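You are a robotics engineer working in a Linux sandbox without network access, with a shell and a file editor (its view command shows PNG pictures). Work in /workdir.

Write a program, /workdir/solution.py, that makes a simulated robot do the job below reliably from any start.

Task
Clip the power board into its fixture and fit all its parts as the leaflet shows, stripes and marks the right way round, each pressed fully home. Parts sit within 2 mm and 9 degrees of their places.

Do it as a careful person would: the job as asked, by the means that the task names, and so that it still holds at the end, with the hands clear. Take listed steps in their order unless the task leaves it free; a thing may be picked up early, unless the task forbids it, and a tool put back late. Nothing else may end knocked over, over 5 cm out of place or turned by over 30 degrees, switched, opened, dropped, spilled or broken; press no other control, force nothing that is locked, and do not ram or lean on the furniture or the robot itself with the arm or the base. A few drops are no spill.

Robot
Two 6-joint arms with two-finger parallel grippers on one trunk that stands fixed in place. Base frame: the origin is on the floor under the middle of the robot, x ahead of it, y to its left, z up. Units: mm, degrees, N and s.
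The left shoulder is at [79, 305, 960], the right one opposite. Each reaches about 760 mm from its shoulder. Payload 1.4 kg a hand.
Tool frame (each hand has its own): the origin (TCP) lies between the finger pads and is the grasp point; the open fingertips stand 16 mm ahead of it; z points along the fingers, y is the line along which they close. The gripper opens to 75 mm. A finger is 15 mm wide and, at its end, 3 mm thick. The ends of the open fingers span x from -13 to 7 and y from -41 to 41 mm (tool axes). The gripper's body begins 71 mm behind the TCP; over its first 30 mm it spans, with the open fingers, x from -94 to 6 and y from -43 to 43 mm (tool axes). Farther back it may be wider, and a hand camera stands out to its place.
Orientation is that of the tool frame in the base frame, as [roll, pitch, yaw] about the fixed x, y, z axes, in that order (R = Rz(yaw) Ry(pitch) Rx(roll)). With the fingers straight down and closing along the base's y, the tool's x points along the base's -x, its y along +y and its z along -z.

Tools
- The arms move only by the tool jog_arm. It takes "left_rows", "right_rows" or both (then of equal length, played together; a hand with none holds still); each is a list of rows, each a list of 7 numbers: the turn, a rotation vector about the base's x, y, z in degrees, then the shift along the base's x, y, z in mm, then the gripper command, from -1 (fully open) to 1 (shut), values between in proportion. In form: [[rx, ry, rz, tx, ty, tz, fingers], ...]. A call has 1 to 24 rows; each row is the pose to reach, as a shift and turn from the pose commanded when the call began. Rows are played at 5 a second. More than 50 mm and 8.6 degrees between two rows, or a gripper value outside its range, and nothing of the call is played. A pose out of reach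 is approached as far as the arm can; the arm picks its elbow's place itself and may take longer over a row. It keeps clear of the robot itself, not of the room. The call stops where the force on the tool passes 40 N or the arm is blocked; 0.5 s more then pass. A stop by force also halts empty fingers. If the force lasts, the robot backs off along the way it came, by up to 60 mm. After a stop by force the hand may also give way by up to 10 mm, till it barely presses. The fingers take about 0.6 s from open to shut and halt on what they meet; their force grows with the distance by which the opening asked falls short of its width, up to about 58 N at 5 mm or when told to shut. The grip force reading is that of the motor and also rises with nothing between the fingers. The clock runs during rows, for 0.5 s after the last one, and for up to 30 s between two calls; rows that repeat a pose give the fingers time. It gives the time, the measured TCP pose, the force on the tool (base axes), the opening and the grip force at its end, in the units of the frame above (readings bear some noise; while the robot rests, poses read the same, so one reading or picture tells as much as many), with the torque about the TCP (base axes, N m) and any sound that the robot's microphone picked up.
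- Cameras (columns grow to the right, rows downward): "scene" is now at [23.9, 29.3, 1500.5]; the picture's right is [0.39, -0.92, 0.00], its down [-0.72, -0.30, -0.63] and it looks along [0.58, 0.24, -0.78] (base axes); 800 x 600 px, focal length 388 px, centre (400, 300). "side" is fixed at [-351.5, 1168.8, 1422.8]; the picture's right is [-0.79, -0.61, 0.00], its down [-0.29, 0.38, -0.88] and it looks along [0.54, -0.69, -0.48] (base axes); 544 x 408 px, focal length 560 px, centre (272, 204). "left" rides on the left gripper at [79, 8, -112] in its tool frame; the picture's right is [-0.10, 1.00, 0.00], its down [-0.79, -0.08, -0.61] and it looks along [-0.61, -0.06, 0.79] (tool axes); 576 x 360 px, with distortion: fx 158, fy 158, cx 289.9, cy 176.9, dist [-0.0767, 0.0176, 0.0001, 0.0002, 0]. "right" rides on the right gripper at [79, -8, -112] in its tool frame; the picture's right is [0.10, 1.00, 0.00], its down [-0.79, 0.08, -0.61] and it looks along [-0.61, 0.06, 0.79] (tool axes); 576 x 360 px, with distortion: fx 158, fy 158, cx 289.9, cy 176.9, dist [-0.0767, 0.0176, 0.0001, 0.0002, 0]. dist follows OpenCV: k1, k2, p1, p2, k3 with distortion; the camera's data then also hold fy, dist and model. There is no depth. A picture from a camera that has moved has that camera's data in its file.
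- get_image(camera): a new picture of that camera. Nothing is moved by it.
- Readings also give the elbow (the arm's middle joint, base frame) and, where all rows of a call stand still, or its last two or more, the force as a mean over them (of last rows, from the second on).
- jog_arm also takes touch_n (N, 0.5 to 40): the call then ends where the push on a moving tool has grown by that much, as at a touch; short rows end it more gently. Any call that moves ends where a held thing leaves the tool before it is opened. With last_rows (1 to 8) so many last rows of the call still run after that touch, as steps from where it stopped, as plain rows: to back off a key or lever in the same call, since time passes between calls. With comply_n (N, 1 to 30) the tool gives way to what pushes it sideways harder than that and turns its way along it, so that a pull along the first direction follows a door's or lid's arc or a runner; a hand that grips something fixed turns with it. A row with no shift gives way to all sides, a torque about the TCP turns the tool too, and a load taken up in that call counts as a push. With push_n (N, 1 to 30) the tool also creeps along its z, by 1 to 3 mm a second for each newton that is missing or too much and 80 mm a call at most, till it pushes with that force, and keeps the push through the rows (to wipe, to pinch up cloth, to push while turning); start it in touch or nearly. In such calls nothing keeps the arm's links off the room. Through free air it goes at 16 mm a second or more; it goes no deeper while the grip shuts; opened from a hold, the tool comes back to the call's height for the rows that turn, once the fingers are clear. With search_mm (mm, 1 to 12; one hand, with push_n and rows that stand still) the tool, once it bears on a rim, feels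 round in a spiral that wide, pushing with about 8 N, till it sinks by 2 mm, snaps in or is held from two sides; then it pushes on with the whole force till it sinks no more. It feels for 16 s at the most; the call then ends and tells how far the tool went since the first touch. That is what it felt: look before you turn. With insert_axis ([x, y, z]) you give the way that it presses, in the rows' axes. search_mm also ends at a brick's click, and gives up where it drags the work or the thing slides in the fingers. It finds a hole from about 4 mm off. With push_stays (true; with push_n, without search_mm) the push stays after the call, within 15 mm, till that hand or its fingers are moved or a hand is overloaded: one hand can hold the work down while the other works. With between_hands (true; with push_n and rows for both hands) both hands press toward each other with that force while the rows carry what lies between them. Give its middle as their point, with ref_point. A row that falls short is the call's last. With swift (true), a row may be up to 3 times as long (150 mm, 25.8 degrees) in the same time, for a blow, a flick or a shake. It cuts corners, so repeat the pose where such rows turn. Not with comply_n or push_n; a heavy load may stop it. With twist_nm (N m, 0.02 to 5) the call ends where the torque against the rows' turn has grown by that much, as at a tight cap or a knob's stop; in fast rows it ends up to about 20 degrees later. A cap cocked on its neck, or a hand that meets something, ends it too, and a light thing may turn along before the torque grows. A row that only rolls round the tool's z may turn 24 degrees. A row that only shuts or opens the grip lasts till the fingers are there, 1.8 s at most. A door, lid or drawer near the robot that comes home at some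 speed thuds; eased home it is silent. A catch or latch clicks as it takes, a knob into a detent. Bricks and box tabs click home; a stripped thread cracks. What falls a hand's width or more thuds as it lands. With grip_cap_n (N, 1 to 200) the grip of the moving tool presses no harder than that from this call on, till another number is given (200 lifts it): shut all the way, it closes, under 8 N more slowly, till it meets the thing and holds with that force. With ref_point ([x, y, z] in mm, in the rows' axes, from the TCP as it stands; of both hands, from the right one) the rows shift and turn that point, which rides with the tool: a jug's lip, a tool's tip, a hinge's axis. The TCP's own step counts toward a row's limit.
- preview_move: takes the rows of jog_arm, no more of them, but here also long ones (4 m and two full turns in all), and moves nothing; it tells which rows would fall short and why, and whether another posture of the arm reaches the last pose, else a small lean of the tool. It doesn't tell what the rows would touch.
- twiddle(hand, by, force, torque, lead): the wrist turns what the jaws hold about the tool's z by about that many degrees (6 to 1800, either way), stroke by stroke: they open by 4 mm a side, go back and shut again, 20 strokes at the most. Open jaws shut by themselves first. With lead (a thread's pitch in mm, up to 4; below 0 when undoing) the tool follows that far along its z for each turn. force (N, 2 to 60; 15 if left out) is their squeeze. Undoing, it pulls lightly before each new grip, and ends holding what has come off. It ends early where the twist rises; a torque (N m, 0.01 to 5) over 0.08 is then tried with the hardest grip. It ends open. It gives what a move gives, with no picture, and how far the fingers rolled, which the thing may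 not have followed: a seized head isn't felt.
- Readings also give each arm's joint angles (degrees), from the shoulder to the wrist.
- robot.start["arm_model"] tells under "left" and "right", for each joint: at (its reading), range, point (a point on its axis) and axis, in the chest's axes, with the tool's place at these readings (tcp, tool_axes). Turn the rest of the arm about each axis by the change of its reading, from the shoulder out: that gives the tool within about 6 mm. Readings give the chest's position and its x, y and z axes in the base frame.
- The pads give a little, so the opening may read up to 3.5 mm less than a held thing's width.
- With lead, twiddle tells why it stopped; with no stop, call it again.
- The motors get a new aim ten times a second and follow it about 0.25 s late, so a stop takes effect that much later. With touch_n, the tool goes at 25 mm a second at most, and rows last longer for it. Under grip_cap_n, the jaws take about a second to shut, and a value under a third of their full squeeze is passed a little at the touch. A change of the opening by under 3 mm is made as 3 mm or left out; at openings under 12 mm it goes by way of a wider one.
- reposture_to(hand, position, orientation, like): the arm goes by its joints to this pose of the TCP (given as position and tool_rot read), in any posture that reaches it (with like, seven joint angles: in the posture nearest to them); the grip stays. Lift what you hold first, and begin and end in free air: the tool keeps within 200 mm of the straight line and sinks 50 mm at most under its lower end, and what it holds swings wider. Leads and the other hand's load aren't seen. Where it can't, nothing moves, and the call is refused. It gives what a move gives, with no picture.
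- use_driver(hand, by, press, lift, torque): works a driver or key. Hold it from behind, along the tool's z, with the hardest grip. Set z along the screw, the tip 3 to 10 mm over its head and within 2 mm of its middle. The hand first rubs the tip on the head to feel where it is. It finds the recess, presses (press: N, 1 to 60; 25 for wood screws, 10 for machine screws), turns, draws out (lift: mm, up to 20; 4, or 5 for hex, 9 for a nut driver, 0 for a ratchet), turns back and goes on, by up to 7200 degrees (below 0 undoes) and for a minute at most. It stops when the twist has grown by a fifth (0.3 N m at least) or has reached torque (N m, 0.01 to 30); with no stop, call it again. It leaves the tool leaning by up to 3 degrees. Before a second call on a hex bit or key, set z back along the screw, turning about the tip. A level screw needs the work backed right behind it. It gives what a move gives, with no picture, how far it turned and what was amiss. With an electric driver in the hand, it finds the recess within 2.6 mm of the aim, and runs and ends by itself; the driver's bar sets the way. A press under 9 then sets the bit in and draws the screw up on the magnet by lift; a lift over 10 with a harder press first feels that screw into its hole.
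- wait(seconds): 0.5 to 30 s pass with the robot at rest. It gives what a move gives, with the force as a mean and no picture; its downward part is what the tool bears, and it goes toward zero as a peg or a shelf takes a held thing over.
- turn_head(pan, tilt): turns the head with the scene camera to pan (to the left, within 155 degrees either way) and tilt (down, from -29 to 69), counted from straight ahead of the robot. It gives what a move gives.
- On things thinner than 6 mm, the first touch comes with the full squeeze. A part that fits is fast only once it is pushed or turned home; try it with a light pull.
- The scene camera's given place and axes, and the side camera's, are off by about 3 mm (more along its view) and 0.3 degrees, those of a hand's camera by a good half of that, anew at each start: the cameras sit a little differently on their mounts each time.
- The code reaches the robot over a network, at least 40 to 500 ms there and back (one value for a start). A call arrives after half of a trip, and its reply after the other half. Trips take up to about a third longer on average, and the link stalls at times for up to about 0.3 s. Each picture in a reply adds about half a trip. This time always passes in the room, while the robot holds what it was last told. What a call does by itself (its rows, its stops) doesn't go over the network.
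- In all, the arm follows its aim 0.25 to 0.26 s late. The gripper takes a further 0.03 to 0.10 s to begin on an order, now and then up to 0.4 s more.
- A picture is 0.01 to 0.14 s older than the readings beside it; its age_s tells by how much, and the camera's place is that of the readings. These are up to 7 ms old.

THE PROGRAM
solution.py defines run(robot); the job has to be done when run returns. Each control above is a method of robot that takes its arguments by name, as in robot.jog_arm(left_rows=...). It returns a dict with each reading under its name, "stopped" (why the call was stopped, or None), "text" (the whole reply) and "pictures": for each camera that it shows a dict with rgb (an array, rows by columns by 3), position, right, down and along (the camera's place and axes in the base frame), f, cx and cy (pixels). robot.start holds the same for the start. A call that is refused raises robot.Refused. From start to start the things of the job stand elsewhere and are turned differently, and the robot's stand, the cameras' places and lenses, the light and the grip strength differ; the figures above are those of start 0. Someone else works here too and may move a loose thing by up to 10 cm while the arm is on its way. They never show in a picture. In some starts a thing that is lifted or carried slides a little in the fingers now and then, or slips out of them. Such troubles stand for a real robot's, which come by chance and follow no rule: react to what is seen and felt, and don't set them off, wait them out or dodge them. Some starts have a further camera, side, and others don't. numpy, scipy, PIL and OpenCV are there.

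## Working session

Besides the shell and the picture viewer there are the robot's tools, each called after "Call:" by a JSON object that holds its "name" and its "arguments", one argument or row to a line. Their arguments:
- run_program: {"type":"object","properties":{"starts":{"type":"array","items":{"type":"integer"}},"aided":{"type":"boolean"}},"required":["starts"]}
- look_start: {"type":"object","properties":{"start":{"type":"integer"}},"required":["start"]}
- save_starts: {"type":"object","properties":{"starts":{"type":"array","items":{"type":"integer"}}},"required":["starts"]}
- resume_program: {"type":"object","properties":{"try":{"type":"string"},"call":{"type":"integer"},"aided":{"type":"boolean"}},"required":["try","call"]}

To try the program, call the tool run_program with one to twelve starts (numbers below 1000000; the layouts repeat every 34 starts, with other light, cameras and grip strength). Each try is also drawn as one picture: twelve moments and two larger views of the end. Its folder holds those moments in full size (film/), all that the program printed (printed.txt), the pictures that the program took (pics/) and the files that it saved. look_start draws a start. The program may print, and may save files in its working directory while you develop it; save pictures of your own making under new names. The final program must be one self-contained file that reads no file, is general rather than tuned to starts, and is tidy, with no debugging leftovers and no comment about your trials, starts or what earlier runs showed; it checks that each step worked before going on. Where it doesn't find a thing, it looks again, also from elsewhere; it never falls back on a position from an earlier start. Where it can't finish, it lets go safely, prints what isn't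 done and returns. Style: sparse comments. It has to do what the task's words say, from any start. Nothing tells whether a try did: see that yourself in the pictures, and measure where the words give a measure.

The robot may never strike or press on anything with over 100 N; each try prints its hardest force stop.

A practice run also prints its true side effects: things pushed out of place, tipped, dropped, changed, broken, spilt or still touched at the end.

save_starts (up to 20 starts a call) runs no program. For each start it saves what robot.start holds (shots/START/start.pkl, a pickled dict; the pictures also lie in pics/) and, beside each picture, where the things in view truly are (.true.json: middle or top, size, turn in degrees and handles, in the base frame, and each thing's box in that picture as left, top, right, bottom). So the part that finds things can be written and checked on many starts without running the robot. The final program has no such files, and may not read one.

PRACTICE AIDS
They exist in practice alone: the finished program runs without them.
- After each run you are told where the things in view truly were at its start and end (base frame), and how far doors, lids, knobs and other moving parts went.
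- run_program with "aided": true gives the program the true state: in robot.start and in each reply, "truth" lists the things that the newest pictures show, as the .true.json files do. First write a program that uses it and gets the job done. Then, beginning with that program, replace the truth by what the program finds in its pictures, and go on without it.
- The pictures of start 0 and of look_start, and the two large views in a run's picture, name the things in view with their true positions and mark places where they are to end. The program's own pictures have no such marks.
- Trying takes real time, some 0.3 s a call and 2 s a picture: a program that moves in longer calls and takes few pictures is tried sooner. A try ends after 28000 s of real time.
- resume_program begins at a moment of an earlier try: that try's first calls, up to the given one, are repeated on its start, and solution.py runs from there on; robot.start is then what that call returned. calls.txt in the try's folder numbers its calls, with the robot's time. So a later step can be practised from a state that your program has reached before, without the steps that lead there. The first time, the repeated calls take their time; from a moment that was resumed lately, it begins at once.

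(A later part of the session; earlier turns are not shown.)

View /workdir/v/a.png

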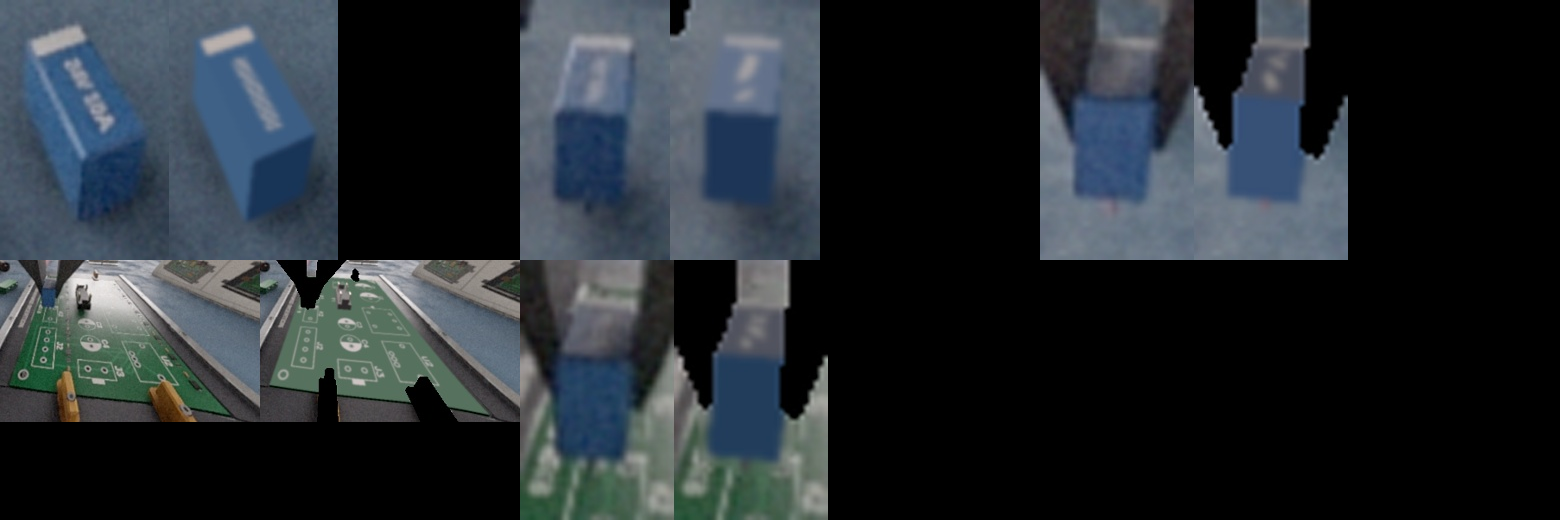

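```bash
cd /workdir && wc -l src/*.py && cat src/a_geometry.py
```

```text
  171 src/a_geometry.py
  356 src/b_models.py
  346 src/c_vision.py
  209 src/d_robot.py
   91 src/e_grasps.py
  178 src/f_cell.py
 1351 total
"""Clips the power board into its fixture and fits its parts as the leaflet shows."""
import itertools
import math
from dataclasses import dataclass, field
from functools import cached_property, lru_cache, partial

import cv2
import numpy as np
from scipy.linalg import block_diag
from scipy.spatial import ConvexHull
from scipy.spatial.transform import Rotation

cv2.setNumThreads(1)

TABLE = 740.0
SIDE = {"left": 1, "right": -1}
OTHER = {"left": "right", "right": "left"}
UP = np.array([0.0, 0.0, 1.0])
rad, deg, norm = np.radians, np.degrees, np.linalg.norm


# ---------------------------------------------------------------- geometry

def about(axis, a):
    R, i, j = np.zeros(np.shape(a) + (3, 3)), (axis + 1) % 3, (axis + 2) % 3
    R[..., axis, axis], R[..., i, i], R[..., j, i] = 1, np.cos(a), np.sin(a)
    R[..., j, j], R[..., i, j] = R[..., i, i], -R[..., j, i]
    return R


rx, ry, rz = (partial(about, axis) for axis in range(3))


def pose(R=None, p=(0, 0, 0)):
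    T = np.zeros(np.broadcast_shapes(np.shape(R)[:-2], np.shape(p)[:-1]) + (4, 4))
    T[..., :3, :3], T[..., :3, 3], T[..., 3, 3] = np.eye(3) if R is None else R, p, 1
    return T


def inv(T):
    R = np.swapaxes(T[..., :3, :3], -1, -2)
    return pose(R, -(R @ T[..., :3, 3:])[..., 0])


def apply(T, P):
    """Points under one pose, or under each of many."""
    P = np.asarray(P, float)
    return P @ np.swapaxes(T[..., :3, :3], -1, -2) + (T[..., None, :3, 3] if T.ndim > 2 and P.ndim > 1 else T[..., :3, 3])


def shifted(T, d):
    return pose(T[..., :3, :3], T[..., :3, 3] + d)


def rotvec(R):
    return cv2.Rodrigues(np.ascontiguousarray(R, float))[0].ravel()


def rotation(v):
    return cv2.Rodrigues(np.ascontiguousarray(v, float))[0]


def twist(v):
    return pose(rotation(v[3:]), v[:3])


def untwist(T):
    return np.r_[T[:3, 3], Rotation.from_matrix(T[:3, :3]).as_rotvec()]


def skew(p):
    return np.array([[0, -p[2], p[1]], [p[2], 0, -p[0]], [-p[1], p[0], 0]])


def adjoint(T):
    R = T[:3, :3]
    return np.block([[R, skew(T[:3, 3]) @ R], [np.zeros((3, 3)), R]])


def spread(shift, turn, frame=None):
    """Covariance of a pose, from deviations (mm, degrees) in a frame that is given in the pose's own."""
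    C = np.diag(np.r_[np.broadcast_to(shift, 3), rad(np.broadcast_to(turn, 3))] ** 2)
    return C if frame is None else adjoint(frame) @ C @ adjoint(frame).T


def unit(v):
    return np.asarray(v, float) / max(norm(v), 1e-9)


def angle(A, B):
    return deg(np.arccos(np.clip(((A[..., :3, :3] * B[..., :3, :3]).sum((-1, -2)) - 1) / 2, -1, 1)))


def heading(T):
    return math.atan2(T[1, 0], T[0, 0])


def aim(yaw, lean, roll=0.0):
    """Tool orientation: its camera looks toward yaw, and the fingers lean that way from straight down."""
    return rz(rad(yaw)) @ rx(rad(roll)) @ ry(rad(180 - lean))


# ---------------------------------------------------------------- arm

LIMITS = rad([[-148, 173], [-88, 118], [28, 175], [-88, 88], [-88, 88], [-118, 118]])
UPPER, FORE, BEND = 264.0, math.hypot(245, 60), math.atan2(60, 245)
FLANGE = np.array([44, 0, 166.3])
LINK_MASSES = 1.2, 1.0, 0.45, 0.4, 0.6
LINK_CENTRES = (0, 0, 132), (-50, 0, 120), (0, 0, 55), (0, 0, 35), (-40, 0, -85)
GIVE = rad([0, 0.06, 0.03, 0.4, 0.3, 0.3])
BACKLASH = rad([0.19, 0.06, 0.02, 0.02, 0.05, 0.07])
FRICTION = rad([0.24, 0.84, 0.33, 0.25, 0.33, 0.3])


def links(hand, q):
    """Frames at the shoulder, the elbow, the wrist's two joints and the TCP."""
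    s, q = SIDE[hand], np.moveaxis(q, -1, 0)
    R = rz(-s * q[0])
    shoulder = pose(R @ ry(q[1]), [60, s * 300, 960] + R @ [20, 0, 0])
    elbow = shoulder @ pose(ry(q[2]), [0, 0, UPPER])
    wrist = elbow @ pose(ry(q[3]), [-60, 0, 245])
    swivel = wrist @ pose(rx(-s * q[4]), [0, 0, 74])
    R = rz(-s * q[5])
    return shoulder, elbow, wrist, swivel, swivel @ pose(R, R @ FLANGE)


def forward(hand, q):
    return links(hand, q)[-1]


def inverse(hand, T):
    """Joint angles for tool poses; out of reach, the elbow comes out beyond its limit."""
    s, R = SIDE[hand], T[..., :3, :3]
    x, y, z = np.moveaxis(T[..., :3, 3] - R @ FLANGE - (60, s * 300, 960), -1, 0)
    turn = np.arctan2(y, x)
    M = rz(-turn) @ R
    pitch = np.arctan2(M[..., 0, 2], M[..., 2, 2]) % (2 * math.pi)
    r, z = np.hypot(x, y) - 20 - 74 * np.sin(pitch), z - 74 * np.cos(pitch)
    c = np.clip((r * r + z * z - UPPER ** 2 - FORE ** 2) / (2 * UPPER * FORE), -1, 1)
    bend = np.arccos(c)
    lift = np.arctan2(r, z) - np.arctan2(FORE * np.sin(bend), UPPER + FORE * c)
    return np.stack([-s * turn, lift, bend + BEND, pitch - lift - bend - BEND,
                     s * np.arcsin(np.clip(M[..., 1, 2], -1, 1)), -s * np.arctan2(M[..., 1, 0], M[..., 1, 1])], -1)


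def slack(q):
    """Degrees to the nearest joint limit."""
    return deg(np.minimum(q - LIMITS[:, 0], LIMITS[:, 1] - q).min(-1))


def axes(hand, frames):
    """Direction of each joint's axis, and a point on it."""
    s, (shoulder, elbow, wrist, swivel, tool) = SIDE[hand], frames
    ways = [(0, 0, -s), shoulder[:3, 1], elbow[:3, 1], wrist[:3, 1], -s * swivel[:3, 0], -s * tool[:3, 2]]
    return np.array(ways), np.array([(60, s * 300, 960)] + [T[:3, 3] for T in (shoulder, elbow, wrist, swivel, swivel)])


def sag(hand, q):
    """How far the arm's weight bends each joint beyond its reading."""
    frames = links(hand, q)
    ways, points = axes(hand, frames)
    centres = np.array([apply(T, c) for T, c in zip(frames, LINK_CENTRES)])
    moments = np.cross(centres - points[:, None], -9.81e-3 * UP) * (np.arange(1, 6) >= np.arange(6)[:, None])[..., None]
    return GIVE * np.einsum("jk,jlk,l->j", ways, moments, LINK_MASSES)


def mount(hand):
    """The hand camera in the tool frame."""
    s = SIDE[hand]
    along, right = unit([-0.6088, -0.0598 * s, 0.791]), unit([-0.0598 * s, 0.6088, 0])
    return pose(np.stack([right, np.cross(along, right), along], 1), [78.6, 7.4 * s, -112])
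```

```bash
cd /workdir && cat src/b_models.py
```

```text
# ---------------------------------------------------------------- shapes of the things

# Typical colour of a face that looks up, and how far a face may depart from it.
PAINTS = {
    "white": ((190, 186, 180), 25), "black": ((34, 33, 35), 20), "metal": ((125, 125, 127), 70),
    "purple": ((62, 38, 118), 15), "brown": ((80, 46, 38), 15), "blue": ((40, 100, 175), 15),
    "green": ((50, 135, 68), 15), "orange": ((165, 80, 35), 15), "yellow": ((190, 165, 45), 15),
    "copper": ((125, 78, 45), 25), "core": ((45, 120, 72), 20), "alloy": ((130, 130, 133), 40),
    "resist": ((26, 82, 45), 25), "ink": ((170, 112, 142), 25), "brass": ((110, 90, 35), 30),
    "amber": ((200, 135, 50), 20), "frame": ((52, 50, 56), 30), "floor": ((85, 86, 86), 30),
    "rail": ((135, 135, 133), 50), "pink": ((175, 115, 130), 20), "lid": ((125, 128, 135), 40),
    "finger": ((42, 41, 42), 25),
}
PAINT = {name: k for k, name in enumerate(PAINTS)}
COLOURS = np.array([c for c, _ in PAINTS.values()], np.float32)
LEEWAY = np.array([d for _, d in PAINTS.values()], np.float32)
CORNERS = np.array(list(itertools.product((-1, 1), repeat=3)), float)


class Solid:
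    """A box, or a cylinder along one of its axes."""

    planes = np.zeros((0, 4))

    def __init__(self, paint, x, y, z, axis=None):
        span = np.array([(-s, s) if np.isscalar(s) else s for s in (x, y, z)], float)
        self.paint, self.axis = PAINT[paint], axis
        self.centre, self.half = span.mean(1), np.abs(span[:, 1] - span[:, 0]) / 2
        self.corners = self.centre + CORNERS * self.half

    def outline(self):
        """Points whose hull is the solid."""
        if self.axis is None:
            return self.corners
        ring = [(math.cos(a), math.sin(a), end) for a in rad(np.arange(0, 360, 15)) for end in (-1, 1)]
        return self.centre + np.roll(ring, self.axis + 1, 1) * self.half

    def distance(self, P):
        d = np.abs(P - self.centre) - self.half
        if self.axis is not None:
            a, b = (self.axis + 1) % 3, (self.axis + 2) % 3
            d = np.stack([d[..., self.axis], np.hypot(P[..., a] - self.centre[a], P[..., b] - self.centre[b]) - self.half[a]], -1)
        return norm(np.maximum(d, 0), axis=-1) + np.minimum(d.max(-1), 0)


class Wedge(Solid):
    """The hull of some points."""

    def __init__(self, paint, points):
        points = np.array(points, float)
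        super().__init__(paint, *zip(points.min(0), points.max(0)))
        self.corners = points
        self.planes = np.unique(ConvexHull(points).equations.round(5), axis=0)

    def distance(self, P):
        return (P @ self.planes[:, :3].T + self.planes[:, 3]).max(-1)


def near(c, r):
    return c - r, c + r


def post(paint, x, y, r, z):
    return Solid(paint, near(x, r), near(y, r), z, 2)


class Model:
    """Solids in a thing's own frame; marks(points, normals, paints) recolours spots on them."""

    def __init__(self, solids, marks=None, ink=None):
        self.solids, self.marks, self.ink = solids, marks, ink
        corners = np.concatenate([s.corners for s in solids])
        self.box = Solid("black", *zip(corners.min(0), corners.max(0)))

    def distance(self, P):
        return np.min([s.distance(P) for s in self.solids], 0)

    @cached_property
    def hull(self):
        points = np.concatenate([s.outline() for s in self.solids])
        return points[ConvexHull(points).vertices]

    @cached_property
    def middle(self):
        return np.average([s.centre for s in self.solids], 0, [s.half.prod() for s in self.solids])

    @cached_property
    def rests(self):
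        """The ways in which the thing can lie or stand on a level, as poses with its middle over the origin."""
        faces, downs = ConvexHull(self.hull).equations, [-UP]
        for face in faces[np.argsort(-faces[:, :3] @ self.middle - faces[:, 3])]:
            foot = self.middle - face[:3] * (face[:3] @ self.middle + face[3])
            if (faces[:, :3] @ foot + faces[:, 3]).max() < 0.01 and max(d @ face[:3] for d in downs) < math.cos(rad(40)):
                downs.append(face[:3])
        turns = [rx(math.pi) if d[2] > 0.999 else rotation(unit(np.cross(d, -UP)) * math.acos(-d[2])) for d in downs]
        return [pose(R, [*-(R @ self.middle)[:2], -(self.hull @ R[2]).min()]) for R in turns]


def mark(paints, where, paint):
    paints[where] = PAINT[paint]


PIN = 5.0


def pins(places):
    return [post("metal", x, y, 0.55, (-PIN + 0.3, 0)) for x, y in places]


def capacitor(paint, r, height, pitch):
    def marks(P, N, paints):
        top = N[:, 2] > 0.9
        mark(paints, top & (np.hypot(P[:, 0], P[:, 1]) < r - 1.2), "lid")
        mark(paints, top & (P[:, 0] < -0.45 * r), "white")
        mark(paints, (P[:, 0] < -0.86 * r) & (np.abs(N[:, 2]) < 0.5), "white")
    return Model([post(paint, 0, 0, r, (0, height))] + pins([(-pitch / 2, 0), (pitch / 2, 0)]), marks)


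def terminal(paint, ways):
    xs = 10.0 * (np.arange(ways) - (ways - 1) / 2)

    def marks(P, N, paints):
        off = np.abs(P[:, :1] - xs).min(1)
        mark(paints, (N[:, 2] > 0.9) & (np.hypot(off, P[:, 1]) < 3.2) & (P[:, 2] < 18.2), "black")
        mark(paints, (N[:, 1] < -0.9) & (off < 2.8) & (np.abs(P[:, 2] - 6.5) < 3.2), "black")
    screws = [post("metal", x, 0, 2.2, (17, 18.6)) for x in xs]
    return Model([Solid(paint, 5 * ways, 7, (0, 18))] + screws + pins([(x, 0) for x in xs]), marks)


def header():
    def marks(P, N, paints):
        mark(paints, (N[:, 2] > 0.9) & (np.abs(P[:, 0]) < 4.4) & (np.abs(P[:, 1]) < 10.4), "black")
    return Model([Solid("white", 6, 12, (0, 15)), Solid("white", (6, 8), 4, (7, 14))] + pins([(0, -6), (0, 6)]), marks)


def relay():
    def marks(P, N, paints):
        top = (N[:, 2] > 0.9) & (np.abs(P[:, 1]) < 5.7)
        mark(paints, top & (np.abs(P[:, 0] + 11.5) < 2), "white")
        mark(paints, top & (np.abs(P[:, 0] - 2.5) < 8.5) & (np.abs(P[:, 1]) < 1.6) & (P[:, 0] % 1 < 0.45), "white")
    return Model([Solid("blue", 14.5, 6.5, (0, 20.5))] + pins([(-10, -3.75), (-10, 3.75), (10, 0)]), marks)


def choke():
    def marks(P, N, paints):
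        ring = paints == PAINT["copper"]
        r = np.hypot(P[:, 0], P[:, 2] - 15)
        mark(paints, ring & (np.abs(P[:, 0]) < 0.36 * r), "core")
        mark(paints, ring & (r < 4), "black")
    return Model([Solid("white", 13, 9, (0, 2.5)), Solid("copper", 12.5, 7, near(15, 12.5), 1),
                  Solid("white", 0.7, 7.8, (2.5, 28))] + pins(itertools.product((-9, 9), (-6, 6))), marks)


def transformer():
    def marks(P, N, paints):
        top = (N[:, 2] > 0.9) & (P[:, 2] > 32)
        mark(paints, top & (np.abs(P[:, 0]) < 17) & (np.abs(P[:, 1]) < 4.5), "yellow")
        mark(paints, top & (np.hypot(P[:, 0] + 17.5, P[:, 1] + 3) < 2.4), "white")
        mark(paints, (N[:, 1] < -0.9) & (np.abs(P[:, 0]) < 9) & (np.abs(P[:, 2] - 16) < 4.5), "white")
    z = (5, 27)
    coil = [Solid("yellow", 15, 11, z), Solid("yellow", 9, 17, z)]
    coil += [post("yellow", x, y, 6, z) for x in (-9, 9) for y in (-11, 11)]
    legs = pins([(-12, -13), (12, -13), (-12, 13), (0, 13), (12, 13)])
    return Model([Solid("black", 21, 6, (0, 32.5)), Solid("black", 17, 17.5, (0, 3))] + coil + legs, marks)


def regulator():
    fins = [Solid("alloy", near(x, 0.8), (-4, 11.5), (0, 39)) for x in np.linspace(-16.2, 16.2, 7)]
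    device = [Solid("black", 8, (-11.5, -6.5), (6, 26))]
    legs = pins([(-14, 3.8), (14, 3.8), (-5, -9.4), (0, -9.4), (5, -9.4)])
    return Model([Solid("alloy", 17, (-6.5, -3), (0, 39))] + fins + device + legs)


def fuse():
    def marks(P, N, paints):
        mark(paints, np.abs(P[:, 0]) > 9.5, "metal")
    return Model([Solid("white", 19, 5.1, 5.1, 0)], marks)


INK_STEP = 0.25
HOLDER = np.array([-16.0, -7.0])


def silkscreen():
    """How much white there is on the board, as a picture."""
    k = 4 / INK_STEP
    img = np.zeros((int(130 * k), int(200 * k)), np.uint8)

    def at(x, y):
        return round((x + 100) * k), round((65 - y) * k)

    def disc(x, y, r, value=255, start=0, end=360):
        cv2.ellipse(img, at(x, y), (round(r * k),) * 2, 0, start, end, value, -1)

    def patch(x, y, w, h, value=255):
        cv2.rectangle(img, at(x - w / 2, y - h / 2), at(x + w / 2, y + h / 2), value, -1)

    def text(words, x, y, w, h):
        sheet = np.zeros((90, 60 * len(words)), np.uint8)
        cv2.putText(sheet, words, (10, 70), cv2.FONT_HERSHEY_SIMPLEX, 2, 255, 8)
        u, v, du, dv = cv2.boundingRect(sheet)
        (a, b), (c, d) = at(x - w / 2, y + h / 2), at(x + w / 2, y - h / 2)
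        img[b:d, a:c] = cv2.resize(sheet[v:v + dv, u:u + du], (c - a, d - b), interpolation=cv2.INTER_AREA)

    for slot in SLOTS:
        kind, (x, y) = KINDS[slot.kind], slot.place
        w, h = kind.outline
        if kind.round:
            disc(x, y, w / 2 + 0.3)
            disc(x, y, w / 2 - 0.3, 0)
            disc(x, y, w / 2, 255, 90 + slot.turn, 270 + slot.turn)
        elif w:
            patch(x, y, w + 0.6, h + 0.6)
            patch(x, y, w - 0.6, h - 0.6, 0)
        if slot.kind == "relay":
            patch(x - w / 2 + 1.4, y, 2.8, h)
        for hole in slot.holes():
            disc(*hole, 2.4, 170)
            disc(*hole, 1.15, 0)
    patch(91, -7, 3.2, 8.2)
    disc(-5, 31, 2.2)
    for x in (-92, 92):
        disc(x, -58, 3.6, 170)
        disc(x, -58, 2.2, 0)
    cv2.fillConvexPoly(img, np.array([at(-97, 62), at(-85, 62), at(-97, 50)]), 235)
    for words, x, y, w in (("C1", -68, 52, 8.6), ("C2", -32, 52, 8.8), ("U2", 70, 52.2, 8.8), ("L1", -66.2, 6.8, 8),
                           ("C3", 31.8, 5.8, 8.8), ("C4", 56.9, 5.8, 9), ("J3", 82, 9.6, 8.2), ("F1", -16, -19, 8),
                           ("J1", -64.2, -34.2, 7.8), ("K1", -20, -34.6, 8.8), ("K2", 19, -34.6, 9), ("J2", 64, -34.2, 8),
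                           ("PWR-48", -10.9, -60, 22), ("REV B", 12.3, -60, 17.4)):
        text(words, x, y, w, 5 if len(words) == 2 else 4)
    img = cv2.resize(img, None, fx=0.25, fy=0.25, interpolation=cv2.INTER_AREA)
    return cv2.GaussianBlur(img.astype(np.float32) / 255, (0, 0), 0.8)


def board_model():
    x, y = HOLDER
    holder = [Solid("black", near(x, 22), near(y, 8), (0, 7))]
    holder += [Solid("black", near(x + s * 21, 1), near(y, 4), (7, 14)) for s in (-1, 1)]
    holder += [Solid("brass", near(x + s * 14, 3.5), near(y + t * 5.6, 0.6), (7, 19)) for s in (-1, 1) for t in (-1, 1)]
    return Model([Solid("resist", 100, 65, (-1.6, 0))] + holder, ink=silkscreen())


def fixture_model():
    def marks(P, N, paints):
        x, y = P[:, 0], P[:, 1]
        top = (N[:, 2] > 0.9) & (np.abs(P[:, 2]) < 0.1)
        mark(paints, top & (x > -117.8) & (y - 82 > 1.3 * (x + 103.3)), "yellow")
        mark(paints, top & (np.abs(x - 1.5) < 48) & (np.abs(y + 74) < 2.6), "lid")
        screw = np.hypot(np.abs(np.abs(x) - 80) - 40, np.abs(y) - 86) < 1.6
        mark(paints, screw & (N[:, 2] > 0.9), "black")
    solids = [Solid("floor", 100, 65, (-12, -10.3))]
    for s in (-1, 1):
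        solids += [Solid("frame", (s * 100.5, s * 130), 90, (-12, 0)), Solid("frame", 100.5, (s * 65.5, s * 90), (-12, 0)),
                   Solid("frame", (s * 95, s * 100.5), 65.5, (-12, -1.8)), Solid("frame", 95, (s * 60, s * 65.5), (-12, -1.8)),
                   Solid("frame", (s * 86, s * 95), (-60, -52), (-12, -1.8)), post("metal", s * 92, -58, 1.6, (-2, 1.5)),
                   Solid("rail", 130, (s * 82, s * 90), (0, 4))]
        solids += [Solid("floor", (s * 130, s * 146), near(y, 10), (-12, -9)) for y in (-60, 60)]
    return Model(solids, marks)


def clip_model():
    return Model([Solid("amber", (-7.5, 15.3), 4.9, (0.3, 3.4)), Solid("amber", (-6.5, 14.4), 2.1, (3.4, 15.5)),
                  post("metal", 0, 0, 2, (15, 16))])


# Sections of a finger: z, the x of its slanted edge, its inner and its outer face.
FINGER = (16, -5, 0, 2.9), (-8, -26.5, 0.7, 6.8), (-46, -70, 3.2, 22.3), (-52, -94, 3.2, 27), (-66, -94, 3.2, 27)
EDGE = 6.5


@lru_cache(32)
def fingers(gap, pieces=2):
    return Model([Wedge("finger", [(x, s * (gap / 2 + y), z) for z, slant, *faces in FINGER[k:k + 2] for x in (slant, EDGE) for y in faces])
                  for s in (-1, 1) for k in range(pieces)])


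@lru_cache(32)
def gripper(hand, gap, camera=True):
    y = 9 * SIDE[hand]
    body = [Solid("finger", (-94, 7), 43, (-92, -65)), post("finger", -44, 0, 29, (-200, -92))]
    stalk = [Solid("finger", (-20, 90), near(y, 10), (-130, -113)), Solid("finger", (73, 103), near(y, 12), (-139, -109))]
    return Model(fingers(gap, 4).solids + body + stalk * camera)


@lru_cache(32)
def bulk(hand, gap):
    """Balls (x, y, z, radius) that fill the gripper; those far from the fingertips are generous."""
    balls = []
    for z in (14.6, 11, 7, 2, -4, -11, -19, -28, -39, -54):
        slant, inner, outer = (np.interp(-z, [-f[0] for f in FINGER], [f[k] for f in FINGER]) for k in (1, 2, 3))
        r = (outer - inner) / 2
        for x in np.linspace(slant + r, EDGE - r, int((EDGE - slant) / (2.5 + 1.3 * r)) + 1):
            balls += [(x, s * (gap / 2 + inner + r), z, r + max(-0.04 * z, 0)) for s in (-1, 1)]
    balls += [(x, y, -78, 20) for x in (-81, -56, -31, -6) for y in (-30, -10, 10, 30)]
    balls += [(-44, 0, z, 34) for z in (-110, -140, -170)] + [(x, 9 * SIDE[hand], -122, 13) for x in (0, 20, 40, 60)]
    return np.array(balls + [(88, 9 * SIDE[hand], -124, 19)])


@dataclass
class Pinch:
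    """Two opposite faces to grip: those of a box across one axis. Round ones go round the part's long axis."""
    axis: int
    x: object
    y: object
    z: object
    round: bool = False


@dataclass(eq=False)
class Kind:
    model: Model
    outline: tuple
    pinches: tuple
    round: bool = False


@dataclass
class Slot:
    kind: str
    place: tuple
    turn: int = 0

    def holes(self):
        legs = [s.centre for s in KINDS[self.kind].model.solids if s.centre[2] < -1]
        return [(rz(rad(self.turn)) @ c)[:2] + self.place for c in legs]


KINDS = {
    "header": Kind(header(), (14, 25.6), (Pinch(1, 6, 12, (0, 15)), Pinch(0, (-6, 8), 4, (7, 14)))),
    "fuse": Kind(fuse(), (0, 0), (Pinch(1, 17, 5.1, 1.5, True),)),
    "choke": Kind(choke(), (27.8, 19.6), (Pinch(1, 10, 7.5, (6, 26)), Pinch(0, 12.5, 7, (12, 18)))),
    "small capacitor": Kind(capacitor("purple", 8, 25, 7.5), (18, 18), (Pinch(1, 1.5, 8, (0, 25), True),), True),
    "relay": Kind(relay(), (31, 14.8), (Pinch(1, 14.5, 6.5, (0, 20.5)), Pinch(0, 14.5, 6.5, (0, 20.5)))),
    "four-way terminal": Kind(terminal("orange", 4), (41.8, 15.6), (Pinch(1, 20, 7, (0, 18)), Pinch(0, 20, 7, (0, 18)))),
    "three-way terminal": Kind(terminal("green", 3), (32, 15.6), (Pinch(1, 15, 7, (0, 18)), Pinch(0, 15, 7, (0, 18)))),
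    "transformer": Kind(transformer(), (43.6, 36.8), (Pinch(1, 9, 17, (5, 27)), Pinch(0, 21, 6, (0, 32.5)))),
    "regulator": Kind(regulator(), (35.8, 26), (Pinch(0, 17, (-6.5, 11.5), (0, 39)), Pinch(1, 8, 11.5, (6, 26)))),
    "large capacitor": Kind(capacitor("brown", 12.5, 40.5, 10), (26.8, 26.8), (Pinch(1, 1.5, 12.5, (0, 40.5), True),), True),
}
SLOTS = [
    Slot("header", (82, -7)), Slot("fuse", tuple(HOLDER)),
    Slot("choke", (-66, -7)), Slot("small capacitor", (32, -7)), Slot("small capacitor", (57, -7), 180),
    Slot("relay", (-20, -46)), Slot("relay", (19, -46)),
    Slot("four-way terminal", (64, -46)), Slot("three-way terminal", (-64, -46)),
    Slot("transformer", (20, 35)),
    Slot("regulator", (70, 35)), Slot("large capacitor", (-32, 35)), Slot("large capacitor", (-68, 35)),
]
BOARD = Kind(board_model(), (0, 0), tuple(Pinch(axis, near(HOLDER[0], 22), near(HOLDER[1], 8), (0, 7)) for axis in (0, 1)))
PIVOTS = list(itertools.product((-109, 109), (-28, 28)))
FIXTURE, CLIP = fixture_model(), clip_model()
OPEN_FIXTURE = Model(FIXTURE.solids + [Solid("amber", near(x, s.half[1]), y + np.sign(y) * np.array(near(s.centre[0], s.half[0])),
                                             near(s.centre[2], s.half[2])) for x, y in PIVOTS for s in CLIP.solids[:2]], FIXTURE.marks)
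PLINTH = Model([Solid("black", (-75, 158), 412, (878, 895)), post("black", 0, 0, 110, (0, 880)), post("black", -46, 0, 45, (890, 1450))]
               + [post("black", 60, y, 55, (890, 1000)) for y in (-300, 300)])
```

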